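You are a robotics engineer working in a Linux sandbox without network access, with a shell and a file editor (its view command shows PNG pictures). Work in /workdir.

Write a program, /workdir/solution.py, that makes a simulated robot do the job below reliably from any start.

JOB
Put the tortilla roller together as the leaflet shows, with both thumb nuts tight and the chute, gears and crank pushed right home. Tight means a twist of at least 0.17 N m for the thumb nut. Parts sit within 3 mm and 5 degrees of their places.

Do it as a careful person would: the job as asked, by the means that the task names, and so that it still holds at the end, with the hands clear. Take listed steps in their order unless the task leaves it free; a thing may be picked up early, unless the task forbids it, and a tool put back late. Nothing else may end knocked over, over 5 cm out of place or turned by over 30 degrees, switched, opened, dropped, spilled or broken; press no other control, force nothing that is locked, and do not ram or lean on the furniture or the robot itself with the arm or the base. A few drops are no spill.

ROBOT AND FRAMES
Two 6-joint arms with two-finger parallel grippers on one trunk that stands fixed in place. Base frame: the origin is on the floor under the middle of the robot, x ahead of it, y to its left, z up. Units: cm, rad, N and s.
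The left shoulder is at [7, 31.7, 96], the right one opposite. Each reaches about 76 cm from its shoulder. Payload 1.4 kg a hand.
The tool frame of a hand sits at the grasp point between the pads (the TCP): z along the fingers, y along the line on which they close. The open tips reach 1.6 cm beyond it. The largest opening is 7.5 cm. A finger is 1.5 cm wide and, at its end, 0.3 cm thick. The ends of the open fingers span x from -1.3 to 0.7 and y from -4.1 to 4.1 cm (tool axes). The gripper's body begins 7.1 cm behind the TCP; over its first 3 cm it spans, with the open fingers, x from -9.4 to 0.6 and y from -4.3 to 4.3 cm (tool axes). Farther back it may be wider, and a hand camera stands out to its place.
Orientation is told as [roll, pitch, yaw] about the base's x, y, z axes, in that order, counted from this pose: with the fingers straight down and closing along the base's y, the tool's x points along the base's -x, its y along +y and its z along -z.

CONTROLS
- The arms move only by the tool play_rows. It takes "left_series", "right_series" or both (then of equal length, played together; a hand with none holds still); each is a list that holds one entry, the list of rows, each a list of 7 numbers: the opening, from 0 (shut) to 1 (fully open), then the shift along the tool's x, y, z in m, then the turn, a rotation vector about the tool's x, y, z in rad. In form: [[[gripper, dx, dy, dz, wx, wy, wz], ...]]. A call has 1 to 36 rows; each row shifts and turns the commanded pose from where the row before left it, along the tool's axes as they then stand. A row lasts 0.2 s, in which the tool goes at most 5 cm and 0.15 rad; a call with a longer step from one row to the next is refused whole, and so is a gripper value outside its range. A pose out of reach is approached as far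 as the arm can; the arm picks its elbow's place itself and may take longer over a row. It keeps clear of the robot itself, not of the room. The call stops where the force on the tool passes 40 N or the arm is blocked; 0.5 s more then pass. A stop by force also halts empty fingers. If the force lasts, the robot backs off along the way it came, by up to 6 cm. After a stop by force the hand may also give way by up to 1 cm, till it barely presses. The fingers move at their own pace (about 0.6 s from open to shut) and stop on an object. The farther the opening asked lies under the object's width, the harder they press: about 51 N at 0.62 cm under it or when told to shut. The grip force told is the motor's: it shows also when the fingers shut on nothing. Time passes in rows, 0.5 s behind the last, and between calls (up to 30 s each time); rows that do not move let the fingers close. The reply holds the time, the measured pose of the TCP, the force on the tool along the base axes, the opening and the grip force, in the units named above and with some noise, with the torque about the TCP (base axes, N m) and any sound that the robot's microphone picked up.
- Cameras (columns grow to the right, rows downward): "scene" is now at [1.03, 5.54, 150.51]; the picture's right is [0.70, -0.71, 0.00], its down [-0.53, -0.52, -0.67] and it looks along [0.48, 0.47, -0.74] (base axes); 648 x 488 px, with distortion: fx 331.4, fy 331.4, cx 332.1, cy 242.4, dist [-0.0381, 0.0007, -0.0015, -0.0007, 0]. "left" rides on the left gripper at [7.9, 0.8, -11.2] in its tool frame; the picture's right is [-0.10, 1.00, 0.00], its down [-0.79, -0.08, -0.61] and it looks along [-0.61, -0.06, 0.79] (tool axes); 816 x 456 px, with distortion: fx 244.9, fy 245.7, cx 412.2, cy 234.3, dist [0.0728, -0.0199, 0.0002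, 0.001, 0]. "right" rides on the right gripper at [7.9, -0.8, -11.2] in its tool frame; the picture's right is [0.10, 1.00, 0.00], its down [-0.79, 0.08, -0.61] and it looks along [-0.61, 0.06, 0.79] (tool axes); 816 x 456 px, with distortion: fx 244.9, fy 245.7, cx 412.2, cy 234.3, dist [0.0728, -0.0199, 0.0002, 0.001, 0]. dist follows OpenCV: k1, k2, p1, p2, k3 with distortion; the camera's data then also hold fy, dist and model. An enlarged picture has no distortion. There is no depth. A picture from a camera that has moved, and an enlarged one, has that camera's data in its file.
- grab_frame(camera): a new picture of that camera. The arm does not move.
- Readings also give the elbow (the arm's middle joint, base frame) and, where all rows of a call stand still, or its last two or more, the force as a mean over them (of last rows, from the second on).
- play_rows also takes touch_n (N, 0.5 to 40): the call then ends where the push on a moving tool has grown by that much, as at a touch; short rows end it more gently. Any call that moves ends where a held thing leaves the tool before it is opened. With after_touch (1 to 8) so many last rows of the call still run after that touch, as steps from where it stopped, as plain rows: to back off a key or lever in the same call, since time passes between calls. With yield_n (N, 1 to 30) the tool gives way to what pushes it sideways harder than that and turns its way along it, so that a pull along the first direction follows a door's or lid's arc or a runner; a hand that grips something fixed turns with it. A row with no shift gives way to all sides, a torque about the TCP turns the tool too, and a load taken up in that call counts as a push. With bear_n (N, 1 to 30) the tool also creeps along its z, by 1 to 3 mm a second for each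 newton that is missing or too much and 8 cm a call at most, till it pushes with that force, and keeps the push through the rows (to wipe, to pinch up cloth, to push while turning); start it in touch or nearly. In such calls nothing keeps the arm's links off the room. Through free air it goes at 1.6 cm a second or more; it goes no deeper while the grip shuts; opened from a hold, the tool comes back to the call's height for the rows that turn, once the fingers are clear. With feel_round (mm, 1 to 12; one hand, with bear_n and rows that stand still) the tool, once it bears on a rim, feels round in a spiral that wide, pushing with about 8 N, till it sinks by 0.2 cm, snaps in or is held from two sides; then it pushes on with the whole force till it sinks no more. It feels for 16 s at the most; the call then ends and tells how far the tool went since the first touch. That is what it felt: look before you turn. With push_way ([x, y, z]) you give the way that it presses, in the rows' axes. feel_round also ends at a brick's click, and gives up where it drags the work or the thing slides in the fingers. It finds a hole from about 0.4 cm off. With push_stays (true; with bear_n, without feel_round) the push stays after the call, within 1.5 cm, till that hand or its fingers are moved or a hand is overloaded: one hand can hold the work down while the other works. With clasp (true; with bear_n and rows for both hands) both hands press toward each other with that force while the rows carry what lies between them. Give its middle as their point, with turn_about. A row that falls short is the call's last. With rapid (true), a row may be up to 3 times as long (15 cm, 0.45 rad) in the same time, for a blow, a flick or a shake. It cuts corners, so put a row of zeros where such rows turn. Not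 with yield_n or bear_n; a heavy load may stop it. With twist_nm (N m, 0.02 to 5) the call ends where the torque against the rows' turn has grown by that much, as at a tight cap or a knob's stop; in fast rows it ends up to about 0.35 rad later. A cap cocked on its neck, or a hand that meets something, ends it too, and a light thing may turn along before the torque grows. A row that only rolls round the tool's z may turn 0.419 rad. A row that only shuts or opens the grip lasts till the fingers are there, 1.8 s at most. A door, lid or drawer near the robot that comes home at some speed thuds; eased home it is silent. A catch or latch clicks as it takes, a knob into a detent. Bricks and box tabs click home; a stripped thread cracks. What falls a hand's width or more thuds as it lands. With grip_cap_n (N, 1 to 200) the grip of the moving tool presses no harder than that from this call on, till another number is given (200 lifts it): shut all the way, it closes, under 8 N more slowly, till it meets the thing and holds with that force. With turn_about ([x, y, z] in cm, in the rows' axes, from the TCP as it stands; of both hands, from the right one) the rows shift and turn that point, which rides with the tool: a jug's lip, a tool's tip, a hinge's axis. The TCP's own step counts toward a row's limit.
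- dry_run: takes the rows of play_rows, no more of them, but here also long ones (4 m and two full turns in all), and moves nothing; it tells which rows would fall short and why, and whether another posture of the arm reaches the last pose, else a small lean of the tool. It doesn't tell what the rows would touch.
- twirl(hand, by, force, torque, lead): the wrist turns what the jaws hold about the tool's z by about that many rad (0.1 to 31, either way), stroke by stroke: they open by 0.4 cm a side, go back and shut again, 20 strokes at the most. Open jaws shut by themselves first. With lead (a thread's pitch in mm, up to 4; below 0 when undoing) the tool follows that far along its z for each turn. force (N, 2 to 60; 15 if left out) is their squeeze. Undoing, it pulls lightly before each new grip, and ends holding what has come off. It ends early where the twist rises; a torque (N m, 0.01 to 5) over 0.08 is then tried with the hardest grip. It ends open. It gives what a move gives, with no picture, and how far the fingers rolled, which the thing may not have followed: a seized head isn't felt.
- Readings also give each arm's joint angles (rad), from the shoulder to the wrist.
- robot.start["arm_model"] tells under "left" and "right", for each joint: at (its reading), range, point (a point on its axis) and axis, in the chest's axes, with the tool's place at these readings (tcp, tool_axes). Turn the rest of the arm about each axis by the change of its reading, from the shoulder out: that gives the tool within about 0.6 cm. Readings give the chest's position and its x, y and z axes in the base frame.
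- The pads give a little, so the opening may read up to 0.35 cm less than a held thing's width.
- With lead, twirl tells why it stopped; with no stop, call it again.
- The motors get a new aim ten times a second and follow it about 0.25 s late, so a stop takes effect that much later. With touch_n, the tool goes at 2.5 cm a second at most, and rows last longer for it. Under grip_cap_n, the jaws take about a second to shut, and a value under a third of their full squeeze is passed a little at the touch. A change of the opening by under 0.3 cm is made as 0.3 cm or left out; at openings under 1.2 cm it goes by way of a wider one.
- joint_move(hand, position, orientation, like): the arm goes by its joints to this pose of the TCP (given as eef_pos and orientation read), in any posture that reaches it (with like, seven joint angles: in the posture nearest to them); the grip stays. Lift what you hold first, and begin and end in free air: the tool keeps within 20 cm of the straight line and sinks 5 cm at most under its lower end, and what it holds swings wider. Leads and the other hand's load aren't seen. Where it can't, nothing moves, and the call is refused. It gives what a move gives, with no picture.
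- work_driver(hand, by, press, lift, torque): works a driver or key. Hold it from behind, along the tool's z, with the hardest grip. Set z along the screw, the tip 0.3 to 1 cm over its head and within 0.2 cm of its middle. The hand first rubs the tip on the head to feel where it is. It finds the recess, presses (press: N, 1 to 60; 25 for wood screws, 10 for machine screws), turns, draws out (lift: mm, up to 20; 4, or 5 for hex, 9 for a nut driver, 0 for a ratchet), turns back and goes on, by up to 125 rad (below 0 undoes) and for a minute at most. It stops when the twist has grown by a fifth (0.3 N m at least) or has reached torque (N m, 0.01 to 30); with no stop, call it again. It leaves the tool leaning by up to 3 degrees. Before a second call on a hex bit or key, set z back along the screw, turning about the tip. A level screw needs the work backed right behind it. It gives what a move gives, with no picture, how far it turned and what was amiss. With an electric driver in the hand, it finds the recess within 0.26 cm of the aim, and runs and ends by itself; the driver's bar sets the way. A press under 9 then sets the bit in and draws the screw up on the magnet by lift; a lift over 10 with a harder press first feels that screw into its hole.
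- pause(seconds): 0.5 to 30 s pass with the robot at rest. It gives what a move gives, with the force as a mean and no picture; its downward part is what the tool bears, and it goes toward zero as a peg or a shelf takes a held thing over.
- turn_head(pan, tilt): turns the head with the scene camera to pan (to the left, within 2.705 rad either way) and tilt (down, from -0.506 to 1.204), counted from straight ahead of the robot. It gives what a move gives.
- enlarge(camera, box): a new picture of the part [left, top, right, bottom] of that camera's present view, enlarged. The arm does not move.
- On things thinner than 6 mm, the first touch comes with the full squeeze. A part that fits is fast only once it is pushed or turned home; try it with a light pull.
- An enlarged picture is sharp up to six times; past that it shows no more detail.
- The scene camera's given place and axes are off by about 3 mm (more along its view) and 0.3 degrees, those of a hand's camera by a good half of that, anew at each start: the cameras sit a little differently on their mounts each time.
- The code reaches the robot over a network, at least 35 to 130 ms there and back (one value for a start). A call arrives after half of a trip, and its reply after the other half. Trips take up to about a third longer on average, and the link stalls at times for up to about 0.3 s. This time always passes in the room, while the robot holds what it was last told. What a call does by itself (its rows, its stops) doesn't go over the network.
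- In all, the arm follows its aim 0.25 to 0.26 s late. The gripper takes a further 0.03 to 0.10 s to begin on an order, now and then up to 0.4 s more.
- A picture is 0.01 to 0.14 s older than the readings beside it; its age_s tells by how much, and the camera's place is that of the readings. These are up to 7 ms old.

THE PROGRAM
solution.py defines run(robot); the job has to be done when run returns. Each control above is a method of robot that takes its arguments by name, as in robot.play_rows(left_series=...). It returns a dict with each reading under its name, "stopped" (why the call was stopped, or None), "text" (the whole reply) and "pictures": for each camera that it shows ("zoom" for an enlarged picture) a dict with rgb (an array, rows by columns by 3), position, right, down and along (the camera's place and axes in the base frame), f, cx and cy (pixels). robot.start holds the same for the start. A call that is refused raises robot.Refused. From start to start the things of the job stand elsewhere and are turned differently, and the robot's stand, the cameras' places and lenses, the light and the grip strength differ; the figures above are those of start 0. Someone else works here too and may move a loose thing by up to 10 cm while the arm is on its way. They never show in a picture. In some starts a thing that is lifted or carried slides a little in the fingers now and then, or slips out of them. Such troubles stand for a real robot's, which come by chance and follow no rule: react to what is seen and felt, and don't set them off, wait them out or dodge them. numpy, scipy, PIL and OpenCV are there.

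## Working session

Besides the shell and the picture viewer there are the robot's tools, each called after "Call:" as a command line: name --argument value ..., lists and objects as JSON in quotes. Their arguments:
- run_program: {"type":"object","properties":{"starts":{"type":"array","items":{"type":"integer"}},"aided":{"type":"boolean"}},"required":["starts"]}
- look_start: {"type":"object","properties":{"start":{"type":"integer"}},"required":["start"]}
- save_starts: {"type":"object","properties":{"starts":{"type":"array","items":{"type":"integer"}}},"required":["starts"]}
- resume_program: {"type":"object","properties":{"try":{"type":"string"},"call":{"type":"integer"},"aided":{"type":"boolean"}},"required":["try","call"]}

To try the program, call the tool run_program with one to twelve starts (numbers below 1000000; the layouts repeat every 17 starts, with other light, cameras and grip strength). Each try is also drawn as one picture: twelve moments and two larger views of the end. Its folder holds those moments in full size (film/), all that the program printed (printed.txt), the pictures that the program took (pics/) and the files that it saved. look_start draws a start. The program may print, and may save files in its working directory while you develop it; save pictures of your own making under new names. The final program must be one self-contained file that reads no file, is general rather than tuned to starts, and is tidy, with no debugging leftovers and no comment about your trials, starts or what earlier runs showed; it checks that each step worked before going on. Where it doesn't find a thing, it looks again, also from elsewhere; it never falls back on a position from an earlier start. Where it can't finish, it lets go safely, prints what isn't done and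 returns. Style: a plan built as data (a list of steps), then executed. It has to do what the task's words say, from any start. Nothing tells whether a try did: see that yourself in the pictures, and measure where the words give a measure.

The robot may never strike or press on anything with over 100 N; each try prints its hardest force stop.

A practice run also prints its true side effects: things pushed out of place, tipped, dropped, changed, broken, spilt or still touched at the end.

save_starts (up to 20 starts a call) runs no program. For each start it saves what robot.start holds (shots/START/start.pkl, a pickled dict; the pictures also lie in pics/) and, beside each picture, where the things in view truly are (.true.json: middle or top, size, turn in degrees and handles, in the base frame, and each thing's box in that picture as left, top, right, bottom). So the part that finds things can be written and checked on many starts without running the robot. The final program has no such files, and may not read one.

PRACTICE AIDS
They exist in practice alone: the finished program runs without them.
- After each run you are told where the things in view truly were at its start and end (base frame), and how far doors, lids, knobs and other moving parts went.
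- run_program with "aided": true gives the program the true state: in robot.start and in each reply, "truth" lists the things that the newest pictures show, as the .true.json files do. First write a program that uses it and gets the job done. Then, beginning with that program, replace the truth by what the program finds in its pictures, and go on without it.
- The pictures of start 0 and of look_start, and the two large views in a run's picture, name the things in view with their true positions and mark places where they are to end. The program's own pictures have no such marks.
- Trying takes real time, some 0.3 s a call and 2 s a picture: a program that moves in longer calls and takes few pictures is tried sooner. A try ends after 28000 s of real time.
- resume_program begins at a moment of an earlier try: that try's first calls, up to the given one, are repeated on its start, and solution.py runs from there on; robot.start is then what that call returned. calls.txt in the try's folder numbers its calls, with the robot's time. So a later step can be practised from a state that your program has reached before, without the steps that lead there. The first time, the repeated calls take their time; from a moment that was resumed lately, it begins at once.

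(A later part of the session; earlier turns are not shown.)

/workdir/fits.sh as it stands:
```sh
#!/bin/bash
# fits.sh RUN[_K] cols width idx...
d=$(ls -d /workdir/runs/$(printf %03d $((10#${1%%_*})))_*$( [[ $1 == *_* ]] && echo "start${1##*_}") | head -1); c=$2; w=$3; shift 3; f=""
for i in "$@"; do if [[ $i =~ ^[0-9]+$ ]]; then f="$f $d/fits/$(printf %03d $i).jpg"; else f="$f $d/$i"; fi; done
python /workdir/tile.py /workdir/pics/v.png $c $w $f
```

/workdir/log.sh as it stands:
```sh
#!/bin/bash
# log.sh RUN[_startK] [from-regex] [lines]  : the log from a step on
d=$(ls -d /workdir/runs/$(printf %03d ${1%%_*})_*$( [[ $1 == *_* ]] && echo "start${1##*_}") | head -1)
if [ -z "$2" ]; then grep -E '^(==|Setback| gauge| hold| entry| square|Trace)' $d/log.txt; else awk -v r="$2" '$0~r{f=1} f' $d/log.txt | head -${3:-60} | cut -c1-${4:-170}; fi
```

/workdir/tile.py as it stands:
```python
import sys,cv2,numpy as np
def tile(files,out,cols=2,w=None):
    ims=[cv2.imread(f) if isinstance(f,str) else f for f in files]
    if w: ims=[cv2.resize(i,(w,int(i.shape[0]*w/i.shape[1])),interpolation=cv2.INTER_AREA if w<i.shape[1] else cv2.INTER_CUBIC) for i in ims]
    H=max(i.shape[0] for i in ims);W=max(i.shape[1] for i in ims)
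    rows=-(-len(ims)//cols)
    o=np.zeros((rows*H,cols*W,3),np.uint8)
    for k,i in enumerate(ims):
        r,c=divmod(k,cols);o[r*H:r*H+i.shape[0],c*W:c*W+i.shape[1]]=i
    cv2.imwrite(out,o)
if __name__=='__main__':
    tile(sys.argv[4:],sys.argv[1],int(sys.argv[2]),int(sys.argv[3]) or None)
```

View /workdir/pics/v.png

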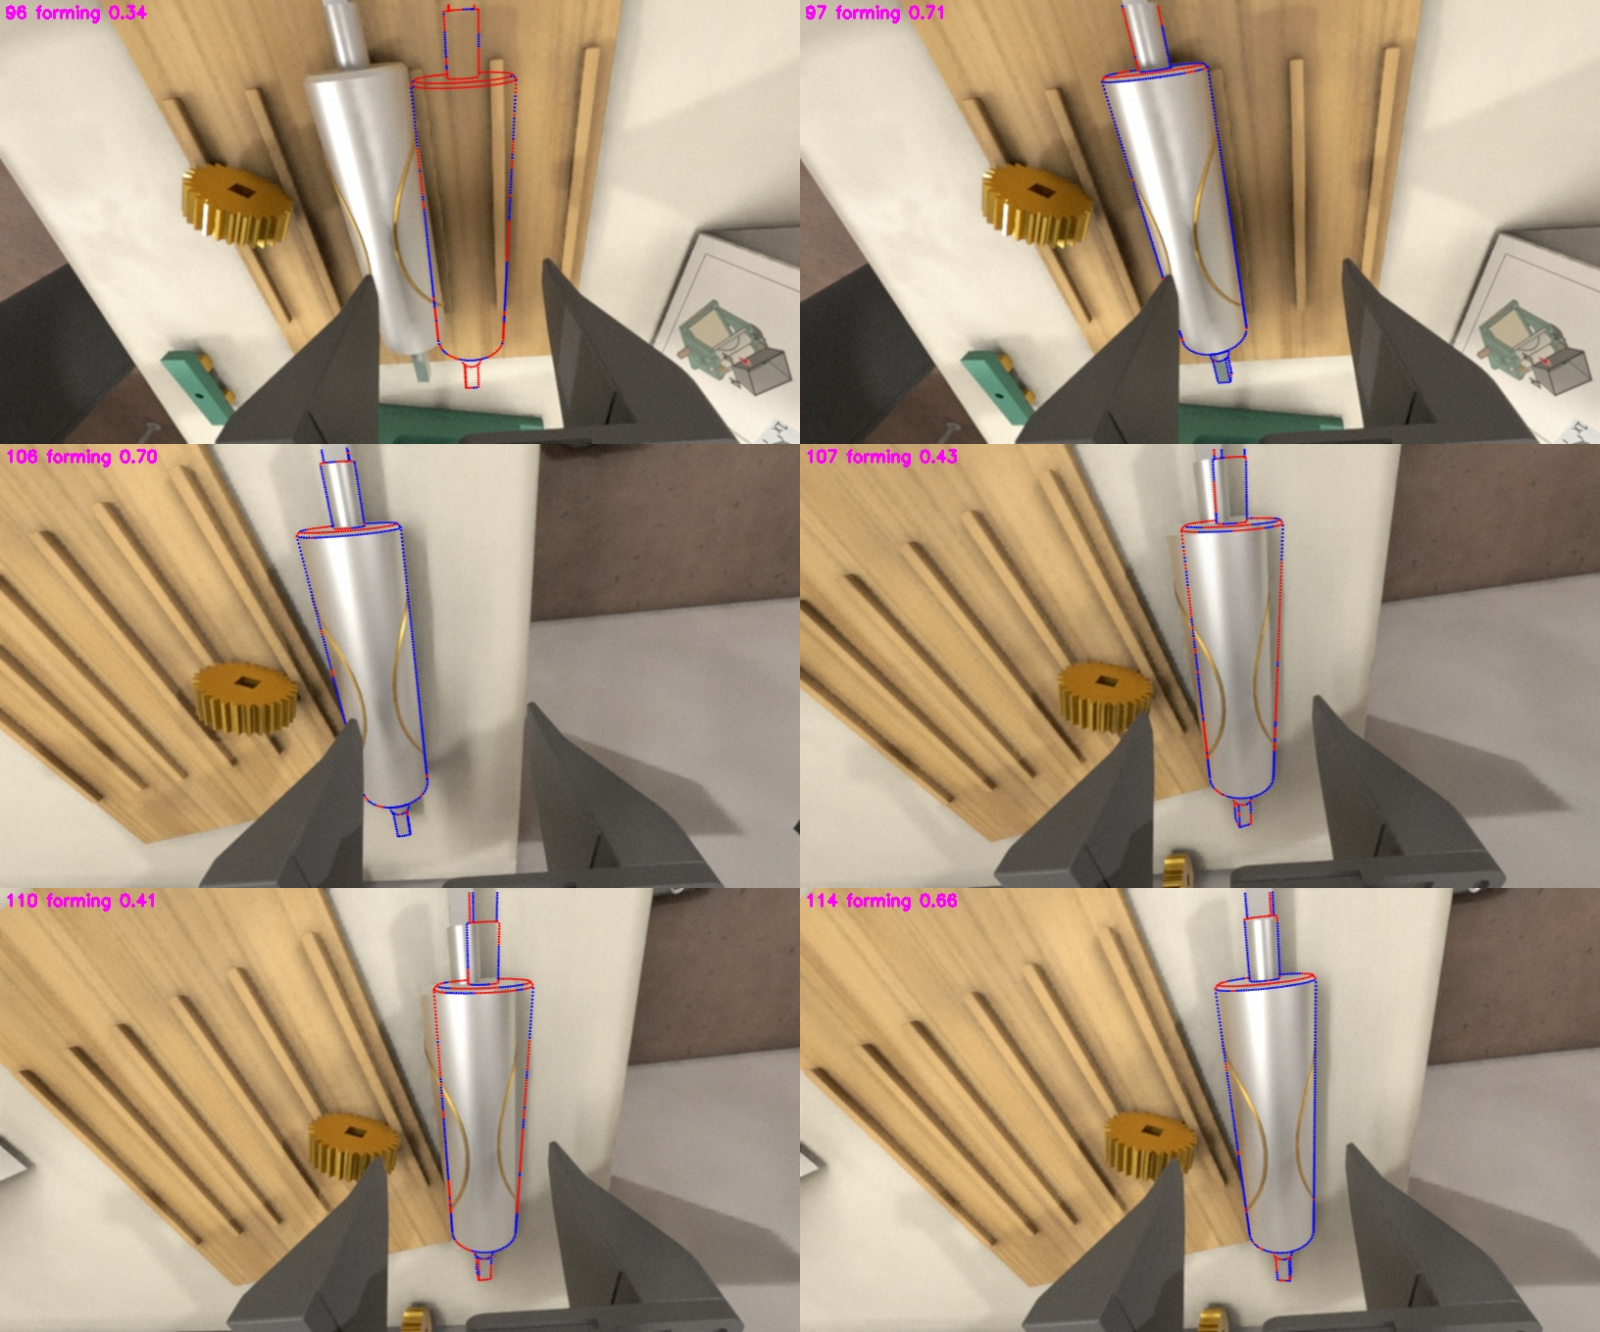

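```bash
cd /workdir; ./log.sh 47_4 '== put the crank' 600 | grep -v '^  grip\|fit#.* \(frame\|other\)' | cut -c1-190 | head -90
```

```text
== put the crank on the forming roller (call 693, t=1117, real 1752)
 square -2.8
 hold crank right cost=4.6 w=2.1 p=[ 28.2 -17.6   1.7] z=[-0.63 -0.1  -0.77] y=[ 0.15 -0.99 -0.  ]
   fit#413 crank m=0.72 w=0.65 n=590 d=[-0.26 -0.29 -0.08] [-0.   0.7  0.2] 0.2s
 hold crank right cost=4.8 w=2.1 p=[ 28.5 -17.8   1.7] z=[-0.63 -0.11 -0.77] y=[ 0.16 -0.99  0.01]
   fit#414 crank m=0.69 w=0.61 n=569 d=[ 0.02  0.15 -0.03] [ 0.1 -0.   0.1] 0.2s
   fit#415 crank m=0.70 w=0.59 n=554 d=[-0.03  0.06 -0.03] [-0.1  0.2 -1.3] 0.1s
 entry final=True cost=1.0 p=[11.4 -2.1 10.2] z=[-0.64 -0.05 -0.76] y=[ 0.02 -1.    0.04]
   fit#417 crank m=0.74 w=0.66 n=555 d=[-0.01 -0.   -0.  ] [-0.   0.   0.1] 0.1s
  at [12.65 -1.97  9.54] [87.6 -0.6  0.6] True
   fit#419 crank m=0.74 w=0.67 n=553 d=[-0.01 -0.   -0.  ] [0.  0.  0.2] 0.1s
  at [12.34 -2.09  9.44] [87.2  0.2 -0.2] True
   fit#421 crank m=0.73 w=0.64 n=556 d=[-0.01 -0.   -0.  ] [0.  0.  0.2] 0.1s
  at [11.23 -2.09  9.56] [87.5  0.3 -0.2] True
   fit#423 crank m=0.71 w=0.63 n=549 d=[-0.01 -0.    0.  ] [0.  0.1 0.2] 0.1s
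  at [10.28 -2.07  9.41] [87.2 -0.1  0.2] True
   call758 right {'touch_n': 9} p=[52.46, -3.79, 84.26] f=[3.2, 0.4, 1.3] tq=[-0.02, 0.05, -0.07] o=2.03 g=53.2 stopped in row 7 (right hand): the force on the tool chang
  led [ 9.67 -2.06  9.43] [86.6 -1.5 -0.5] f=[3.2 0.4 1.3]
   fit#425 crank m=0.69 w=0.65 n=543 d=[-0.01 -0.   -0.  ] [0.1 0.1 0.2] 0.1s
  at [ 9.75 -2.06  9.42] [86.8 -0.8 -0.3] True
   call765 right {'touch_n': 9} p=[52.53, -3.88, 84.2] f=[-3.4, -1.3, 0.2] tq=[0.0, -0.01, -0.07] o=2.03 g=52.6 stopped in row 4 (right hand): the force on the tool chang
  led [ 9.75 -2.11  9.4 ] [85.6 -0.8 -0.1] f=[-3.4 -1.3  0.2]
   fit#427 crank m=0.70 w=0.63 n=542 d=[-0.01 -0.   -0.  ] [0.1 0.1 0.2] 0.1s
  at [ 9.76 -2.05  9.42] [85.6 -0.3 -0.7] True
   call772 right {'touch_n': 9} p=[52.36, -3.81, 84.29] f=[-2.6, -0.5, -0.8] tq=[0.01, 0.06, -0.02] o=2.03 g=53.0 stopped in row 6 (right hand): the force on the tool cha
  led [ 9.72 -2.19  9.37] [89.1 -2.8  0.6] f=[-2.6 -0.5 -0.8]
   fit#429 crank m=0.70 w=0.63 n=547 d=[-0.02 -0.01 -0.07] [1.7 0.6 0.2] 0.1s
   fit#430 crank m=0.71 w=0.65 n=547 d=[-0.02 -0.01  0.  ] [1.7 0.6 0.2] 0.1s
  at [ 9.73 -2.17  9.43] [88.6 -1.  -0.3] True
 entry final=True cost=1.0 p=[11.4 -2.  10.2] z=[-0.62 -0.04 -0.78] y=[ 0.02 -1.    0.03]
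   fit#432 crank m=0.75 w=0.68 n=543 d=[ 0.01 -0.   -0.01] [ 0. -0.  0.] 0.1s
  at [12.48 -1.97  9.51] [87.7 -0.3  0.1] True
   fit#434 crank m=0.73 w=0.66 n=541 d=[ 0.   -0.01 -0.01] [ 0. -0.  0.] 0.1s
  at [11.22 -2.04  9.61] [87.1 -0.2 -0. ] True
   fit#436 crank m=0.72 w=0.67 n=537 d=[ 0.01 -0.   -0.01] [ 0.1 -0.   0. ] 0.1s
  at [10.38 -2.15  9.49] [87.4  0.4  0.1] True
   call808 right {'touch_n': 9} p=[52.52, -3.86, 84.27] f=[-2.0, -1.1, 0.3] tq=[-0.06, 0.03, -0.04] o=2.03 g=53.0 stopped in row 6 (right hand): the force on the tool cha
  led [ 9.83 -2.01  9.39] [86.9 -1.7 -0. ] f=[-2.  -1.1  0.3]
   fit#438 crank m=0.69 w=0.64 n=531 d=[ 0. -0. -0.] [0.1 0.  0.1] 0.1s
  at [ 9.77 -2.05  9.42] [86.9 -0.8 -0.1] True
  led [ 9.34 -2.31  9.43] [83.3 -2.1  0.8] f=[-4.8 -7.2  2. ]
   fit#440 crank m=0.72 w=0.66 n=529 d=[ 0.   -0.   -0.01] [0.1 0.1 0.1] 0.1s
  at [ 9.68 -2.07  9.43] [83.4 -2.7  0.6] True
   call822 right {'touch_n': 9} p=[52.38, -3.72, 84.33] f=[-0.3, -0.7, 0.1] tq=[-0.05, 0.03, -0.05] o=2.03 g=53.6 stopped in row 6 (right hand): the force on the tool cha
  led [ 9.9  -2.09  9.39] [85.7 -3.9  0.4] f=[-0.3 -0.7  0.1]
   fit#442 crank m=0.70 w=0.65 n=533 d=[-0.01 -0.01 -0.07] [1.8 0.5 0. ] 0.1s
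   fit#443 crank m=0.69 w=0.62 n=536 d=[ 0.   -0.   -0.01] [1.9 0.5 0.1] 0.2s
  at [ 9.69 -2.12  9.44] [85.3 -1.9 -0.8] True
 entry final=False cost=0.7 p=[ -6.1 -19.6   1.8] z=[-0.51  0.31 -0.8 ] y=[-0.49 -0.87 -0.02]
   fit#444 crank m=0.70 w=0.59 n=544 d=[ 0.01  0.01 -0.01] [-0.  -0.1  0.1] 0.1s
  led [ -8.69 -18.11   1.29] [ 87.8 -23.3 -23.7] f=[-1.7 -2.5  0.4]
  let go [ -8.69 -18.11   1.29] [ 87.8 -23.3 -23.7]
 square -4.4
 hold crank right cost=4.3 w=2.1 p=[ -6.1 -19.6   1.7] z=[-0.56  0.32 -0.77] y=[-0.5  -0.87  0.  ]
   fit#453 crank m=0.73 w=0.65 n=570 d=[ 0.02  0.12 -0.04] [-0.5 -0.6  0. ] 0.2s
 hold crank right cost=4.4 w=2.1 p=[ -6.3 -19.6   1.6] z=[-0.55  0.33 -0.77] y=[-0.5  -0.87 -0.01]
   fit#454 crank m=0.69 w=0.59 n=569 d=[0.03 0.01 0.03] [ 0.2 -0.1 -0. ] 0.1s
   fit#455 crank m=0.66 w=0.52 n=542 d=[0.02 0.03 0.01] [0.1 0.1 0.1] 0.1s
 entry final=True cost=0.9 p=[11.4 -2.1 10.1] z=[-0.64 -0.06 -0.76] y=[-0.   -1.    0.07]
   fit#457 crank m=0.73 w=0.64 n=545 d=[-0.01 -0.01 -0.01] [-0.1  0.1  0.1] 0.1s
  at [12.54 -1.98  9.7 ] [86.2 -0.5 -0.6] True
   fit#459 crank m=0.72 w=0.64 n=546 d=[-0.01 -0.01 -0.02] [-0.1  0.1  0.1] 0.1s
  at [12.32 -2.19  9.54] [85.5  0.   0.3] True
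   fit#461 crank m=0.72 w=0.63 n=543 d=[-0.01 -0.   -0.02] [-0.1  0.1  0.1] 0.1s
  at [11.2  -1.93  9.49] [85.9  0.5  0. ] True
   fit#463 crank m=0.71 w=0.63 n=536 d=[-0.01 -0.01 -0.02] [-0.   0.1  0.1] 0.1s
  at [10.25 -2.08  9.51] [85.6 -0.  -0.2] True
   call917 right {'touch_n': 9} p=[52.42, -3.86, 84.25] f=[6.7, 1.1, 1.3] tq=[-0.01, 0.04, -0.03] o=2.03 g=53.6 stopped in row 6 (right hand): the force on the tool chang
  led [ 9.76 -2.15  9.5 ] [85.4 -0.7  0. ] f=[6.7 1.1 1.3]
   fit#465 crank m=0.70 w=0.63 n=534 d=[-0.01 -0.01 -0.02] [-0.   0.1  0. ] 0.1s
  at [ 9.78 -2.11  9.45] [85.2 -0.6 -0.1] True
   call924 right {'touch_n': 9} p=[52.44, -3.91, 84.2] f=[-5.7, -1.0, -1.2] tq=[0.01, -0.01, -0.03] o=2.03 g=52.7 stopped in row 4 (right hand): the force on the tool cha
  led [ 9.82 -2.2   9.44] [84.1 -0.7  0.1] f=[-5.7 -1.  -1.2]
   fit#467 crank m=0.70 w=0.65 n=538 d=[-0.01 -0.01 -0.02] [0.  0.1 0. ] 0.1s
  at [ 9.78 -2.15  9.47] [84.1 -0.3 -0. ] True
   call931 right {'touch_n': 9} p=[52.41, -3.68, 84.25] f=[1.0, -0.5, 1.0] tq=[0.04, 0.11, -0.02] o=2.03 g=53.1 stopped in row 6 (right hand): the force on the tool chang
  led [ 9.58 -2.14  9.4 ] [87.1 -2.8  0.1] f=[ 1.  -0.5  1. ]
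   fit#469 crank m=0.69 w=0.64 n=536 d=[-0.02 -0.03 -0.08] [ 1.6  0.5 -0.4] 0.1s
   fit#470 crank m=0.70 w=0.64 n=534 d=[-0.02 -0.01 -0.01] [ 1.6  0.5 -0.4] 0.1s
  at [ 9.64 -2.09  9.43] [86.7 -1.9 -1.6] True
 entry final=True cost=0.9 p=[11.4 -2.  10.1] z=[-0.62 -0.05 -0.78] y=[ 0.   -1.    0.06]
   fit#472 crank m=0.73 w=0.65 n=547 d=[ 0.    0.   -0.01] [-0. -0.  0.] 0.1s
  at [12.34 -1.88  9.71] [86.2 -0.1 -0.1] True
   fit#474 crank m=0.74 w=0.64 n=544 d=[ 0.    0.   -0.01] [-0. -0.  0.] 0.1s
  at [12.42 -2.15  9.43] [85.6 -0.4  0. ] True
   fit#476 crank m=0.73 w=0.64 n=542 d=[ 0.    0.   -0.01] [-0. -0. -0.] 0.1s
  at [11.24 -2.04  9.58] [85.4  0.1 -0. ] True
   fit#478 crank m=0.74 w=0.66 n=546 d=[ 0.    0.   -0.01] [-0. -0. -0.] 0.1s
  at [10.95 -2.15  9.12] [85.3 -1.5  0.6] True
   fit#480 crank m=0.73 w=0.64 n=545 d=[ 0.    0.   -0.01] [ 0. -0.  0.] 0.1s
```

```bash
cd /workdir; ./log.sh 47_10 '== start a thumb nut on the right' 200 | grep -v '^  grip\|fit#.* \(other\)' | cut -c1-170 | head -70
```

```text
== start a thumb nut on the right stud (call 340, t=502, real 873)
 hold nut right cost=1.2 w=2.3 p=[  4.4 -17.1   1.9] z=[-0.64  0.07 -0.77] y=[-0.11 -0.99  0.  ]
   fit#223 frame m=0.72 w=0.66 n=326 d=[-0.23  0.26 -0.13] [0.6 0.7 0.2] 0.2s
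   fit#224 nut m=0.84 w=0.82 n=391 d=[-0.03 -0.03 -0.03] [ -0.4  -0.  -11.8] 0.1s
   fit#225 nut m=0.84 w=0.83 n=389 d=[-0.03 -0.03 -0.03] [-0.4 -0.1 -5.3] 0.1s
   fit#226 nut m=0.84 w=0.83 n=390 d=[-0.03 -0.02 -0.03] [-0.4 -0.   1.3] 0.1s
 hold nut right cost=2.9 w=2.3 p=[  4.4 -17.    1.9] z=[-0.64 -0.02 -0.77] y=[ 0.03 -1.   -0.  ]
   fit#227 nut m=0.78 w=0.76 n=418 d=[-0.13  0.07 -0.02] [0.1 0.2 1.6] 0.2s
   fit#228 nut m=0.78 w=0.76 n=418 d=[-0.13  0.07 -0.02] [0.1 0.3 7.9] 0.0s
   fit#229 nut m=0.78 w=0.76 n=419 d=[-0.13  0.07 -0.02] [ 0.   0.2 -4.9] 0.0s
   fit#230 nut m=0.66 w=0.36 n=371 d=[-0.07 -0.11  0.03] [-0.1  0.2 -0.5] 0.1s
   fit#231 nut m=0.64 w=0.54 n=369 d=[-0.13  0.01 -0.01] [ 0.1  0.1 -3.9] 0.1s
 entry final=True cost=0.0 p=[ 8.1 -0.8 14.7] z=[-0.15  0.62 -0.77] y=[-0.97 -0.24 -0.  ]
   fit#232 frame m=0.73 w=0.68 n=465 d=[ 0.08  0.03 -0.01] [ 0.  -0.2 -0. ] 0.2s
   fit#233 nut m=0.81 w=0.75 n=176 d=[-0.    0.   -0.02] [0.3 0.2 0.2] 0.1s
  at [ 7.92 -0.11 14.74] [  0.2   0.5 100.4] True
   fit#234 frame m=0.69 w=0.65 n=479 d=[-0.01  0.03  0.04] [ 0. -0. -0.] 0.1s
   fit#235 nut m=0.82 w=0.73 n=165 d=[-0.01  0.01 -0.02] [0.5 0.3 0.2] 0.1s
  at [ 7.82 -0.07 13.5 ] [-0.3  0.  99.8] True
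   fit#236 frame m=0.68 w=0.64 n=484 d=[ 0.04 -0.03 -0.04] [-0.  -0.1 -0. ] 0.1s
   fit#237 nut m=0.80 w=0.69 n=161 d=[-0.    0.   -0.02] [0.4 0.4 0.1] 0.1s
  at [ 7.75  0.06 13.01] [-0.  -0.  99.8] True
  let go [ 8.01 -0.21 12.48] [-1.6 -0.3 65.9]
   fit#238 frame m=0.77 w=0.75 n=497 d=[-0.   -0.01 -0.  ] [ 0. -0. -0.] 0.2s
   fit#239 nut m=0.32 w=0.26 n=117 d=[0.03 0.17 0.33] [0.1 0.1 0. ] 0.1s
   fit#240 nut m=0.32 w=0.26 n=117 d=[0.05 0.17 0.58] [ 0.1  0.2 -0. ] 0.0s
   fit#241 nut m=0.33 w=0.27 n=118 d=[0.02 0.17 0.18] [0.1 0.1 0. ] 0.0s
   fit#242 nut m=0.38 w=0.31 n=121 d=[0.07 0.14 0.76] [0.  0.1 0. ] 0.0s
   fit#243 nut m=0.38 w=0.30 n=121 d=[0.03 0.15 0.36] [-0.   0.1  0. ] 0.0s
   fit#244 nut m=0.37 w=0.31 n=120 d=[ 0.01  0.14 -0.06] [-0.   0.1  0. ] 0.0s
   fit#245 frame m=0.83 w=0.79 n=511 d=[-0.08  0.26 -0.03] [ 0.1  0.3 -0.1] 0.2s
   fit#246 nut m=0.16 w=0.06 n=316 d=[ 0.04 -0.48  0.13] [0.2 0.4 0.1] 0.2s
   fit#247 nut m=0.19 w=0.10 n=248 d=[-0.06 -0.07 -0.15] [ 0.2 -0.6 -0.1] 0.0s
   fit#248 nut m=0.18 w=0.13 n=301 d=[ 0.05 -0.04  0.38] [0.2 0.7 0.1] 0.0s
   fit#249 nut m=0.18 w=0.14 n=299 d=[ 0.06 -0.06 -0.08] [-0.1  1.   0. ] 0.0s
   fit#250 nut m=0.23 w=0.15 n=317 d=[ 0.11 -0.23  0.64] [ 0.7  0.6 -0.3] 0.0s
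   fit#251 nut m=0.22 w=0.14 n=317 d=[ 0.13 -0.22  0.19] [0.3 0.4 0.1] 0.0s
Setback at "start a thumb nut on the right stud": the nut is not in its place.
== start a thumb nut on the right stud AFTER SETBACK (call 408, t=567, real 968)
   fit#252 frame m=0.76 w=0.75 n=520 d=[0.   0.   0.01] [ 0. -0.  0.] 0.2s
   fit#253 frame m=0.78 w=0.75 n=515 d=[-0.    0.01  0.  ] [-0. -0. -0.] 0.2s
   fit#254 frame m=0.78 w=0.70 n=509 d=[-0.05  0.1   0.11] [-0.2  0.4 -0. ] 0.1s
   fit#255 frame m=0.85 w=0.83 n=178 d=[-0.11  0.13 -0.1 ] [ 0.1  0.1 -0.1] 0.1s
   fit#256 frame m=0.72 w=0.64 n=314 d=[-0.36  0.18 -0.04] [0.2 0.7 0.3] 0.2s
   fit#257 frame m=0.70 w=0.58 n=575 d=[-0.1  -0.38 -0.13] [-0.2  0.6 -0.1] 0.2s
   fit#258 frame m=0.55 w=0.51 n=453 d=[-0.18  0.12 -0.5 ] [0.8 0.5 0.1] 0.2s
   fit#259 frame m=0.79 w=0.76 n=525 d=[-0.1  -0.2  -0.21] [-0.4  0.  -0.1] 0.2s
Setback at "start a thumb nut on the right stud": no nut is to be seen.
== start a thumb nut on the right stud AFTER SETBACK (call 481, t=674, real 1141)
   fit#260 frame m=0.76 w=0.75 n=508 d=[-0.   -0.01 -0.  ] [-0.  0.  0.] 0.2s
   fit#261 frame m=0.77 w=0.75 n=526 d=[-0.    0.01  0.  ] [ 0. -0. -0.] 0.2s
   fit#262 frame m=0.80 w=0.75 n=504 d=[-0.12  0.    0.07] [-0.2  0.5 -0.1] 0.1s
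   fit#263 frame m=0.84 w=0.82 n=187 d=[-0.14  0.01 -0.03] [-0.1  0.1 -0.3] 0.1s
   fit#264 frame m=0.73 w=0.66 n=319 d=[-0.24  0.07  0.  ] [0.2 0.4 0.2] 0.2s
   fit#265 frame m=0.70 w=0.58 n=574 d=[-0.24 -0.18 -0.12] [-0.   0.7  0. ] 0.2s
   fit#266 frame m=0.54 w=0.51 n=454 d=[-0.11  0.19 -0.51] [0.8 0.5 0.2] 0.2s
   fit#267 frame m=0.79 w=0.76 n=524 d=[-0.1  -0.15 -0.21] [-0.4  0.   0. ] 0.2s
Setback at "start a thumb nut on the right stud": no nut is to be seen.
== end (call 549, t=773, real 1304)
{'turn_head': 2, 'n_turn_head': 1, 'grab_frame': 2, 'n_grab_frame': 2, 'play_rows': 717, 'n_play_rows': 301, 'enlarge': 295, 'n_enlarge': 247} cpu 162
```

```bash
cd /workdir; ./fits.sh 47_10 2 800 230 231 235 237 239 250; for k in 1 2 4 7 8 10 14 15 16; do echo "-- $k"; awk '/== start a thumb/{f=1} /== tighten/{f=0} f' runs/047_start$k/log.txt | grep -B4 'let go' | grep '  at\|let go\|entry'; done
```

```text
-- 1
  at [-7.81 -0.   13.74] [   0.3    0.1 -100.1] True
  at [-7.81 -0.06 12.85] [ -0.4  -0.1 -99.8] True
  let go [-7.8  -0.06 12.81] [   0.2    0.1 -145.1]
  at [ 7.77 -0.02 12.95] [  0.1  -0.  -99.8] True
  let go [ 7.78  0.02 12.9 ] [   0.2   -0.1 -145.1]
-- 2
  at [-7.85 -0.03 13.74] [-0.1  0.1 79.9] True
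  at [-7.81 -0.03 12.84] [-0.1  0.2 79.8] True
  let go [-7.77 -0.06 12.74] [ 0.2 -0.5 34.6]
  at [ 7.78 -0.11 13.7 ] [  -0.2   -0.3 -100.3] True
  at [ 7.78 -0.13 12.87] [  0.2  -0.1 -99.9] True
  let go [ 7.88 -0.09 12.87] [   0.9   -0.2 -145.3]
-- 4
  at [-7.75 -0.21 13.8 ] [-0.3  0.6 80. ] True
  at [-7.8  -0.06 12.89] [ 0.  -0.5 79.5] True
  let go [-7.78 -0.09 12.72] [-0.5 -0.4 34.1]
  at [ 7.85 -0.11 12.95] [ -0.1   0.  -60. ] True
  let go [ 7.8  -0.18 12.79] [   0.2    0.2 -105.3]
-- 7
  at [-7.83 -0.11 13.74] [-0.3 -0.  79.9] True
  at [-7.82 -0.06 12.84] [-0.2  0.3 80.3] True
  let go [-7.73 -0.06 12.76] [-0.1 -0.  34.5]
  at [ 7.74 -0.09 13.41] [  -0.4   -0.2 -120.2] True
  at [ 7.81 -0.05 12.84] [   0.1   -0.1 -120.1] True
  let go [ 7.86 -0.05 12.86] [   0.4   -0.8 -165.9]
-- 8
  at [-7.83 -0.11 13.69] [-0.2  0.4 79.7] True
  at [-7.82 -0.05 12.84] [-0.   0.1 79.7] True
  let go [-7.74 -0.07 12.71] [-0.1 -0.3 34.6]
  at [ 7.79 -0.1  12.87] [-0.1  0.2 80. ] True
  let go [ 7.83 -0.07 12.83] [-0.5 -0.1 34.5]
-- 10
  at [-7.75  0.04 13.83] [-0.1 -0.2 79.9] True
  at [-7.81 -0.04 12.83] [-0.1 -0.  79.9] True
  let go [-7.81 -0.06 12.73] [-0.3  0.3 34.3]
  at [ 7.75  0.06 13.01] [-0.  -0.  99.8] True
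  let go [ 8.01 -0.21 12.48] [-1.6 -0.3 65.9]
-- 14
  at [-7.98 -0.   13.55] [ 0.1  0.2 80.4] True
  at [-7.84 -0.04 13.  ] [ 0.1 -0.1 80.1] True
  let go [-7.8  -0.04 12.81] [-0.3  0.1 34. ]
  at [ 7.9  -0.12 13.61] [ -0.3   0.1 120.2] True
  at [ 7.82 -0.05 12.82] [ -0.1   0.  120.1] True
  let go [ 7.93 -0.06 12.76] [-0.4 -0.  73.4]
-- 15
  at [-7.8  -0.03 13.64] [-0.1  0.1 80. ] True
  at [-7.82 -0.03 12.83] [-0.2  0.2 80. ] True
  let go [-7.69 -0.08 12.76] [-0.5 -0.3 34.5]
  at [ 7.82 -0.1  12.9 ] [ -0.1  -0.  119.9] True
  let go [ 7.84 -0.1  12.87] [-0.1 -0.3 74.8]
-- 16
  at [-7.84 -0.01 13.77] [  -0.2    0.1 -100.2] True
  at [-7.82 -0.03 12.82] [   0.1   -0.  -100.1] True
  let go [-7.76 -0.07 12.75] [   0.1   -0.3 -145.7]
  at [ 7.81 -0.23 13.8 ] [-0.3  0.2 80. ] True
  at [ 7.77 -0.12 12.88] [ 0.3 -0.5 79.8] True
  let go [ 7.92 -0.13 12.85] [-0.2 -0.6 34.1]
```

View /workdir/pics/v.png

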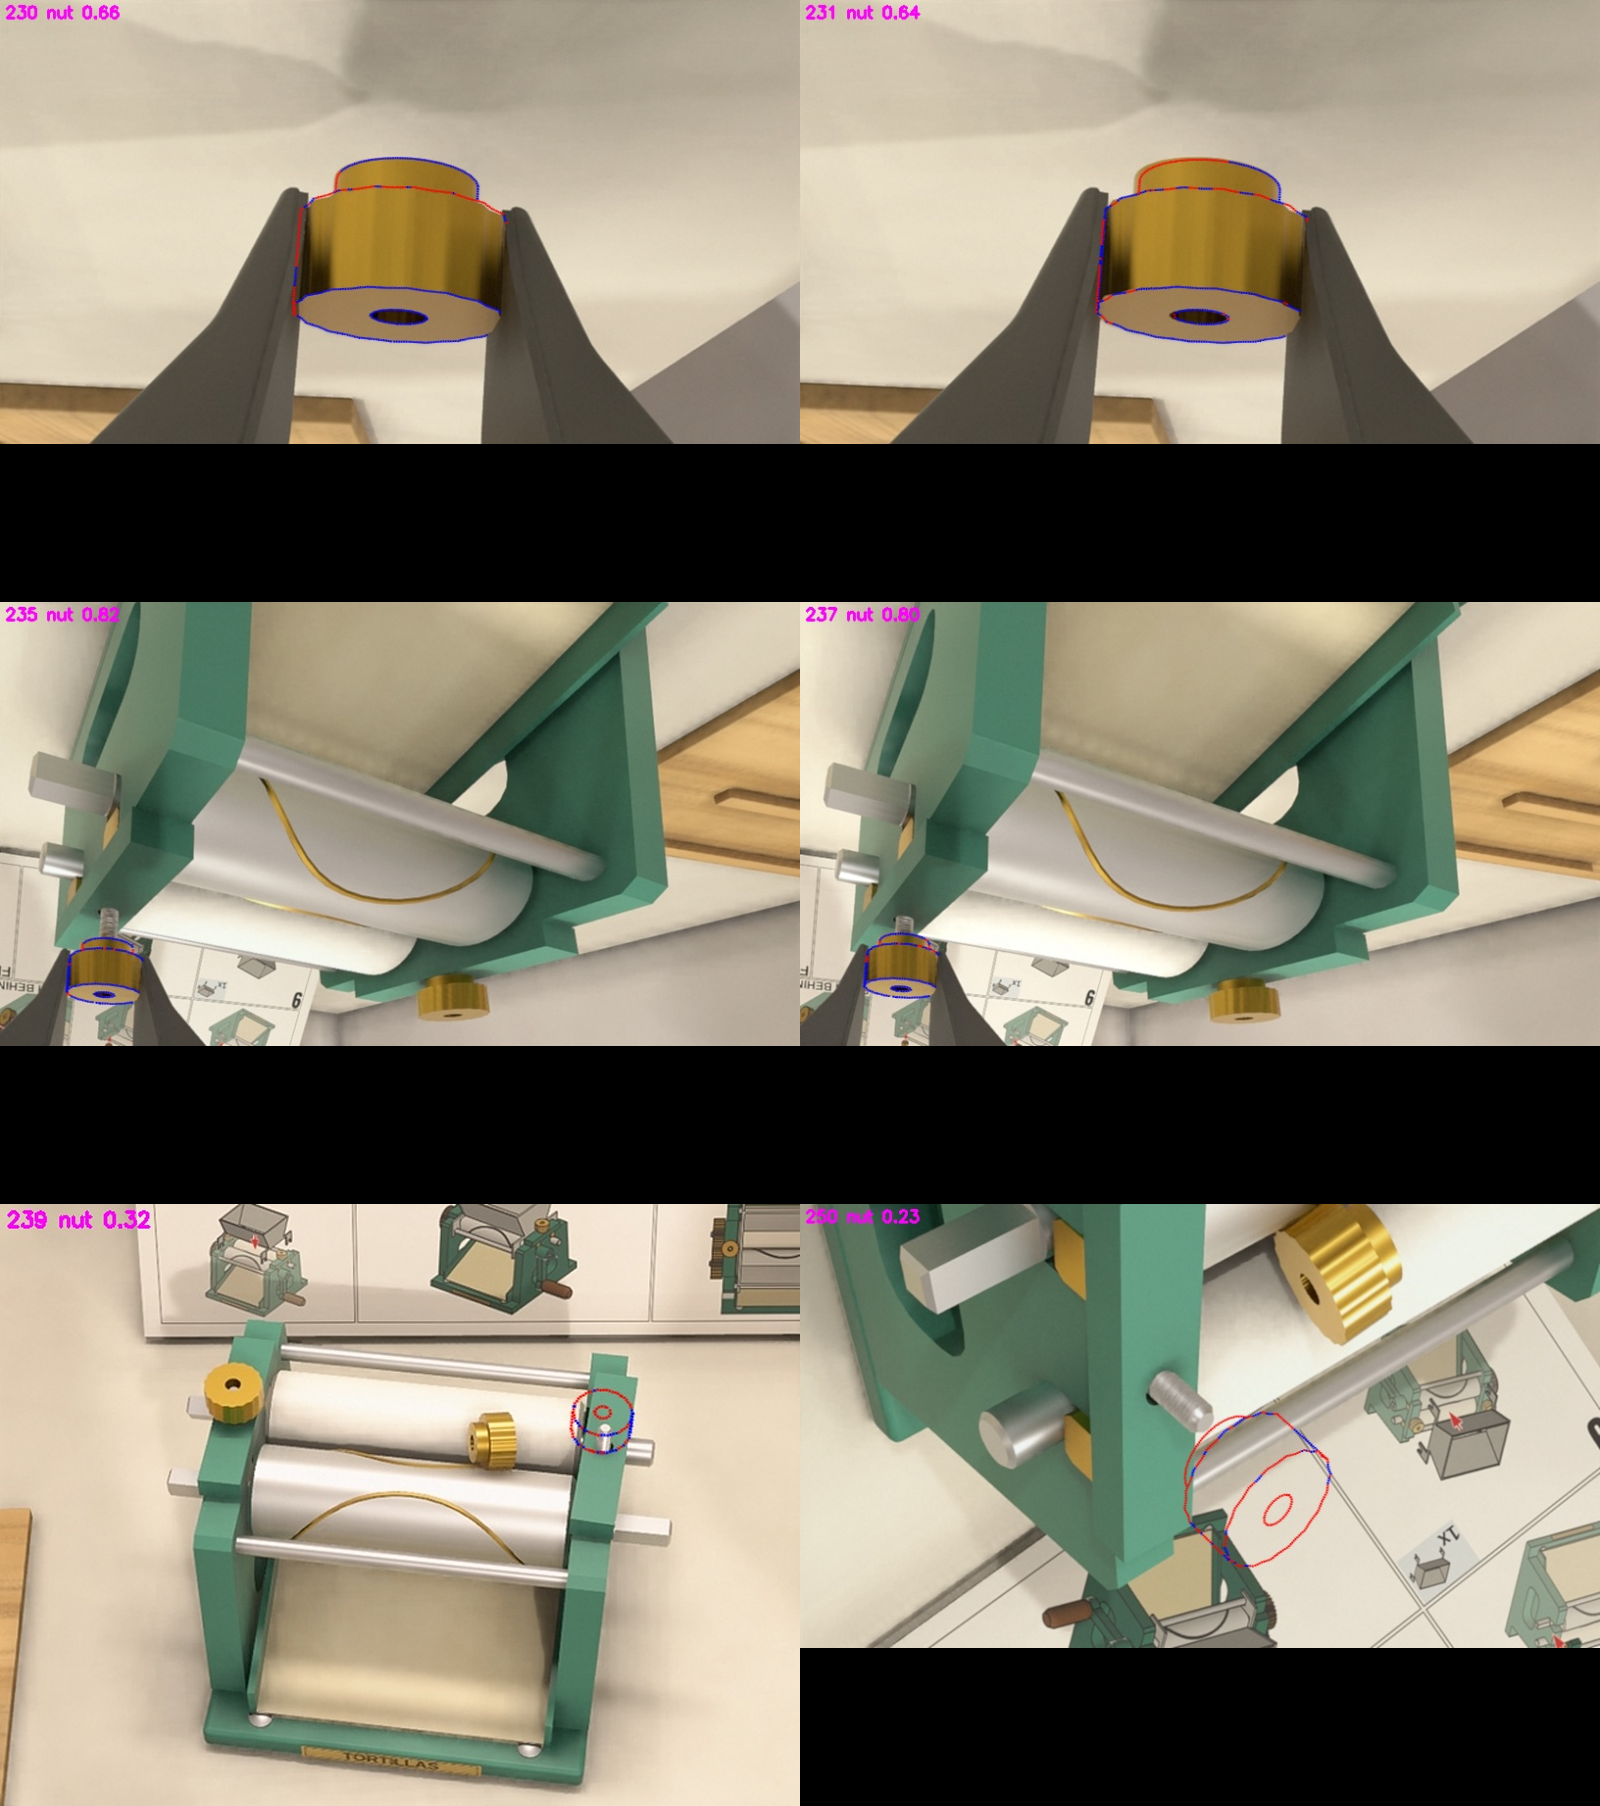

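```bash
cd /workdir; ./log.sh 47_4 '== put the crank' 900 | grep -v '^  grip\|fit#.* \(frame\|other\)\|^  at\|^  led\|touch_n.: 9' | awk '/hold crank left/{f=1} f' | cut -c1-210 | head -60; echo ======; ./log.sh 47_14 '== put the crank' 40 | grep -v '^  grip\|fit#.* \(frame\|other\)' | cut -c1-210 | head -16; echo =====;  ./log.sh 47_7 '== lay the plain' 60 | grep -v '^  grip\|fit#.* \(frame\|other\)' | cut -c1-210 | head -36
```

```text
 hold crank left cost=5.5 w=2.1 p=[ -6.8 -19.6   2.1] z=[ 0.  0. -1.] y=[0.49 0.87 0.  ]
   fit#510 crank m=0.79 w=0.76 n=497 d=[-0.39  0.05  0.25] [0.2 0.1 0.8] 0.2s
 hold crank left cost=5.6 w=2.1 p=[ -6.8 -20.    2.3] z=[-0. -0. -1.] y=[ 0.48  0.88 -0.  ]
   fit#511 crank m=0.76 w=0.73 n=523 d=[ 0.02 -0.01 -0.01] [-0.   0.2 -0.1] 0.1s
   fit#512 crank m=0.81 w=0.76 n=507 d=[ 0.04  0.07 -0.06] [ 0.1  0.2 -0.6] 0.1s
 entry final=True cost=2.0 p=[10.6 -3.1  9.6] z=[ 0.    1.   -0.06] y=[-0.01  0.06  1.  ]
   call1099 left {} p=[37.7, 12.75, 84.52] f=[2.2, -1.3, -0.3] tq=[0.0, 0.06, -0.01] o=0.0 g=40.5 stopped in row 5 (left hand): the held thing left the tool; the comman 
Setback at "put the crank on the forming roller": the left arm was stopped: stopped in row 5 (left hand): the held thing left the tool; the commanded pose is now the meas
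== put the crank on the forming roller AFTER SETBACK (call 1099, t=1510, real 2369)
  let go [ -6.38 -15.4    9.98] [ 96.4 -23.1 -26.1]
 square -3.7
 hold crank right cost=5.5 w=2.1 p=[ -9.  -20.5   1.7] z=[-0.37  0.52 -0.77] y=[-0.81 -0.58 -0.  ]
   fit#522 crank m=0.72 w=0.63 n=584 d=[-0.08 -0.02 -0.02] [-0.3 -0.4 -0.4] 0.2s
 hold crank right cost=5.7 w=2.1 p=[ -8.9 -20.6   1.7] z=[-0.37  0.53 -0.76] y=[-0.82 -0.58 -0.01]
   fit#523 crank m=0.69 w=0.57 n=565 d=[0.03 0.03 0.01] [ 0.  -0.2 -0.2] 0.2s
   fit#524 crank m=0.65 w=0.53 n=544 d=[0.01 0.01 0.02] [ 0.  -0.1 -0.7] 0.1s
 entry final=True cost=0.9 p=[11.4 -2.  10.1] z=[-0.64 -0.06 -0.76] y=[ 0.01 -1.    0.07]
   fit#526 crank m=0.73 w=0.64 n=546 d=[-0. -0. -0.] [-0.   0.1  0.3] 0.1s
   fit#528 crank m=0.74 w=0.64 n=543 d=[-0.   -0.01 -0.01] [-0.   0.1  0.2] 0.1s
   fit#530 crank m=0.72 w=0.64 n=544 d=[-0.01 -0.01 -0.01] [-0.   0.1  0.3] 0.1s
   fit#532 crank m=0.72 w=0.61 n=544 d=[-0.   -0.01 -0.01] [-0.   0.1  0.2] 0.1s
   fit#534 crank m=0.72 w=0.65 n=540 d=[-0.01 -0.   -0.01] [0.  0.2 0.3] 0.1s
   fit#536 crank m=0.70 w=0.64 n=531 d=[-0.   -0.   -0.01] [0.  0.2 0.3] 0.1s
   fit#538 crank m=0.71 w=0.65 n=538 d=[-0.   -0.   -0.01] [0.1 0.2 0.3] 0.1s
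   fit#540 crank m=0.70 w=0.64 n=536 d=[-0.01 -0.02 -0.08] [1.7 0.7 0. ] 0.1s
   fit#541 crank m=0.71 w=0.65 n=534 d=[-0.01 -0.02 -0.  ] [1.7 0.7 0.1] 0.2s
 entry final=True cost=0.9 p=[11.3 -2.  10.1] z=[-0.62 -0.05 -0.78] y=[ 0.01 -1.    0.05]
   fit#543 crank m=0.73 w=0.65 n=542 d=[ 0.    0.   -0.01] [-0. -0.  0.] 0.1s
   fit#545 crank m=0.74 w=0.66 n=550 d=[ 0. -0. -0.] [ 0.  -0.1  0. ] 0.1s
   fit#547 crank m=0.71 w=0.64 n=542 d=[ 0.  0. -0.] [ 0. -0.  0.] 0.1s
   fit#549 crank m=0.69 w=0.63 n=529 d=[-0.01 -0.01 -0.02] [ 0.7  0.1 -0. ] 0.1s
   fit#551 crank m=0.71 w=0.65 n=533 d=[-0.   -0.   -0.03] [ 0.8  0.1 -0.1] 0.1s
   fit#553 crank m=0.71 w=0.66 n=533 d=[-0.01 -0.01 -0.06] [ 1.6  0.3 -0.2] 0.1s
   fit#554 crank m=0.70 w=0.65 n=530 d=[0.   0.01 0.  ] [ 1.7  0.3 -0.2] 0.2s
 entry final=False cost=0.7 p=[18.8 -2.1  1.8] z=[-0.29  0.52 -0.8 ] y=[-0.86 -0.51 -0.02]
   fit#555 crank m=0.73 w=0.62 n=541 d=[ 0.   -0.   -0.01] [-0.   0.   0.1] 0.1s
  let go [17.52  0.22  1.13] [ 81.  -46.6 -46.6]
 square -2.4
 hold crank right cost=4.3 w=2.1 p=[18.9 -2.2  1.7] z=[-0.32  0.56 -0.77] y=[-0.87 -0.5   0.  ]
   fit#563 crank m=0.71 w=0.61 n=573 d=[ 0.05  0.15 -0.06] [-0.7 -0.4  0.5] 0.3s
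 hold crank right cost=4.5 w=2.1 p=[18.7 -2.1  1.6] z=[-0.32  0.56 -0.77] y=[-0.86 -0.51 -0.01]
   fit#564 crank m=0.70 w=0.60 n=568 d=[-0.02  0.05 -0.03] [ 0.  -0.1 -0.1] 0.2s
   fit#565 crank m=0.68 w=0.55 n=554 d=[0.09 0.06 0.03] [-0.2 -0.1 -1.1] 0.1s
 entry final=True cost=1.0 p=[11.4 -2.  10.1] z=[-0.64 -0.05 -0.76] y=[ 0.02 -1.    0.05]
   fit#567 crank m=0.73 w=0.64 n=552 d=[ 0.01 -0.01  0.03] [-0.  -0.  -0.1] 0.1s
   fit#569 crank m=0.73 w=0.65 n=556 d=[ 0.01 -0.01  0.03] [ 0.  0. -0.] 0.1s
   fit#571 crank m=0.71 w=0.64 n=545 d=[ 0.   -0.01  0.03] [ 0.  0. -0.] 0.1s
   fit#573 crank m=0.70 w=0.63 n=543 d=[ 0.01 -0.01  0.03] [ 0.1  0.  -0. ] 0.1s
   fit#575 crank m=0.70 w=0.64 n=546 d=[ 0.01 -0.    0.02] [0.1 0.1 0. ] 0.1s
   fit#577 crank m=0.71 w=0.66 n=544 d=[ 0.   -0.02 -0.04] [ 1.6  0.6 -0. ] 0.1s
   fit#578 crank m=0.70 w=0.65 n=547 d=[-0.   -0.01  0.03] [ 1.6  0.6 -0.1] 0.2s
 entry final=True cost=1.0 p=[11.4 -2.  10.1] z=[-0.62 -0.04 -0.78] y=[ 0.02 -1.    0.03]
   fit#580 crank m=0.72 w=0.65 n=552 d=[ 0.    0.   -0.01] [ 0. -0.  0.] 0.1s
   fit#582 crank m=0.74 w=0.65 n=553 d=[ 0.    0.   -0.01] [ 0.  -0.   0.1] 0.1s
   fit#584 crank m=0.74 w=0.66 n=555 d=[ 0.    0.   -0.01] [-0.  -0.   0.1] 0.1s
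   fit#586 crank m=0.72 w=0.62 n=554 d=[-0.  0. -0.] [ 0.  -0.   0.1] 0.1s
   fit#588 crank m=0.72 w=0.67 n=547 d=[ 0.    0.   -0.01] [ 0.  -0.   0.1] 0.1s
   fit#590 crank m=0.71 w=0.65 n=544 d=[ 0.  0. -0.] [0.1 0.  0.2] 0.1s
   fit#592 crank m=0.71 w=0.64 n=545 d=[ 0.    0.01 -0.01] [0.1 0.  0.1] 0.1s
   fit#594 crank m=0.70 w=0.64 n=545 d=[-0.   -0.01 -0.06] [1.5 0.5 0.1] 0.1s
======
== put the crank on the forming roller (call 632, t=1075, real 1752)
 square -44.8
 hold crank right cost=5.0 w=2.1 p=[ 30.1 -17.3   1.6] z=[-0.7   0.29 -0.65] y=[-0.38 -0.92 -0.  ]
   fit#374 crank m=0.74 w=0.63 n=595 d=[-0.17 -0.1   0.02] [ 0.1 -0.4 -0.1] 0.3s
 hold crank right cost=5.1 w=2.1 p=[ 30.2 -17.5   1.6] z=[-0.7   0.3  -0.65] y=[-0.39 -0.92 -0.01]
   fit#375 crank m=0.70 w=0.58 n=584 d=[-0.02  0.09 -0.05] [ 0.   0.  -0.1] 0.2s
   call657 right {'touch_n': 20} p=[37.08, -21.99, 75.56] f=[-1.8, -2.5, 2.4] tq=[0.02, 0.1, 0.02] o=3.4 g=0.1 stopped in row 6 (right hand): the force on the tool change
Setback at "put the crank on the forming roller": the hand met something on its way to the crank.
== put the crank on the forming roller AFTER SETBACK (call 658, t=1100, real 1780)
 square -44.8
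 hold crank right cost=6.3 w=2.1 p=[ 33.2 -11.5   2. ] z=[-0.15  0.07 -0.99] y=[-0.4  -0.92 -0.  ]
   fit#384 crank m=0.80 w=0.79 n=530 d=[-0.14 -0.22 -0.06] [-0.3 -0.3  0.4] 0.2s
 hold crank right cost=6.4 w=2.1 p=[ 33.4 -11.6   1.9] z=[-0.15  0.07 -0.99] y=[-0.4  -0.92 -0.01]
   fit#385 crank m=0.77 w=0.75 n=506 d=[-0.   -0.03 -0.02] [ 0.   0.1 -0.1] 0.1s
   fit#386 crank m=0.76 w=0.73 n=447 d=[0.09 0.02 0.  ] [-0.1 -0.   0.2] 0.1s
 entry final=True cost=1.7 p=[12.2  1.9 14.7] z=[-0.18  0.7  -0.69] y=[-0.   -0.71 -0.71]
=====
== lay the plain roller in the rear slots (call 111, t=192, real 374)
 hold plain roller left cost=22.5 w=1.2 p=[-30.2  23.6   2.4] z=[-0.15  0.87 -0.47] y=[-0.18  0.45  0.88]
   fit#80 plain m=0.80 w=0.73 n=443 d=[-0.25  0.69 -0.07] [-1.3  5.4 -0.6] 0.1s
   ends 0.03
   ends 0.29
 hold plain roller left cost=22.0 w=1.2 p=[-30.9  23.2   2.2] z=[-0.16  0.9  -0.41] y=[-0.14  0.39  0.91]
   fit#81 plain m=0.85 w=0.83 n=450 d=[ 0.42 -0.05 -0.15] [-2.   4.9  2.2] 0.1s
  let go [-38.07  21.59   2.03] [ -17.1   80.4 -137.4]
Setback at "lay the plain roller in the rear slots": the plain roller is not held well.
== lay the plain roller in the rear slots AFTER SETBACK (call 122, t=217, real 410)
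   ends 0.40
   ends 0.35
   ends 0.07
   ends 0.44
 hold plain roller left cost=41.9 w=1.7 p=[-44.4  18.    2.4] z=[-0.73  0.59 -0.34] y=[ 0.16 -0.34 -0.93]
   fit#83 plain m=0.90 w=0.86 n=308 d=[-0.28  0.59 -0.29] [ 1.  -0.1 -0.2] 0.1s
   ends 0.21
   ends 0.46
 hold plain roller left cost=26.1 w=2.4 p=[-44.6  17.9   2.3] z=[-0.73  0.55 -0.4 ] y=[ 0.14 -0.45 -0.88]
   fit#84 plain m=0.90 w=0.80 n=376 d=[ 0.06  0.04 -0.05] [0.  0.5 0.7] 0.1s
  let go [-34.58  14.04   2.21] [  -0.4   -0.4 -164.2]
   ends 0.49
   ends 0.01
   ends 0.08
   ends 0.43
 hold plain roller left cost=10.1 w=4.0 p=[-33.4  13.8   2.9] z=[-0.09  0.5  -0.86] y=[ 0.19 -0.84 -0.51]
   fit#86 plain m=0.75 w=0.50 n=482 d=[-0.11  0.38 -0.13] [-2.7 21.9 -0.7] 0.1s
   ends 0.31
   ends 0.29
 hold plain roller left cost=9.6 w=4.0 p=[-33.7  13.7   2.8] z=[-0.11  0.47 -0.88] y=[ 0.17 -0.86 -0.48]
   fit#87 plain m=0.72 w=0.50 n=485 d=[ 0.03 -0.05 -0.07] [0.2 1.9 0.1] 0.1s
   fit#88 plain m=0.66 w=0.50 n=518 d=[-0.    0.03 -0.02] [0.3 0.1 0.2] 0.1s
 entry final=True cost=0.0 p=[-0.2  1.5 10.2] z=[-0.01  0.64 -0.77] y=[0.   0.77 0.64]
   fit#90 plain m=0.64 w=0.56 n=436 d=[ 0.03  0.07 -0.05] [-1.3  0.2 -0.9] 0.0s
   fit#91 plain m=0.69 w=0.55 n=511 d=[-0.   -0.01 -0.01] [-0.2  0.1 -0.1] 0.1s
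   fit#92 plain m=0.00 w=0.00 n=0 d=[0. 0. 0.] [0. 0. 0.] 0.0s
```

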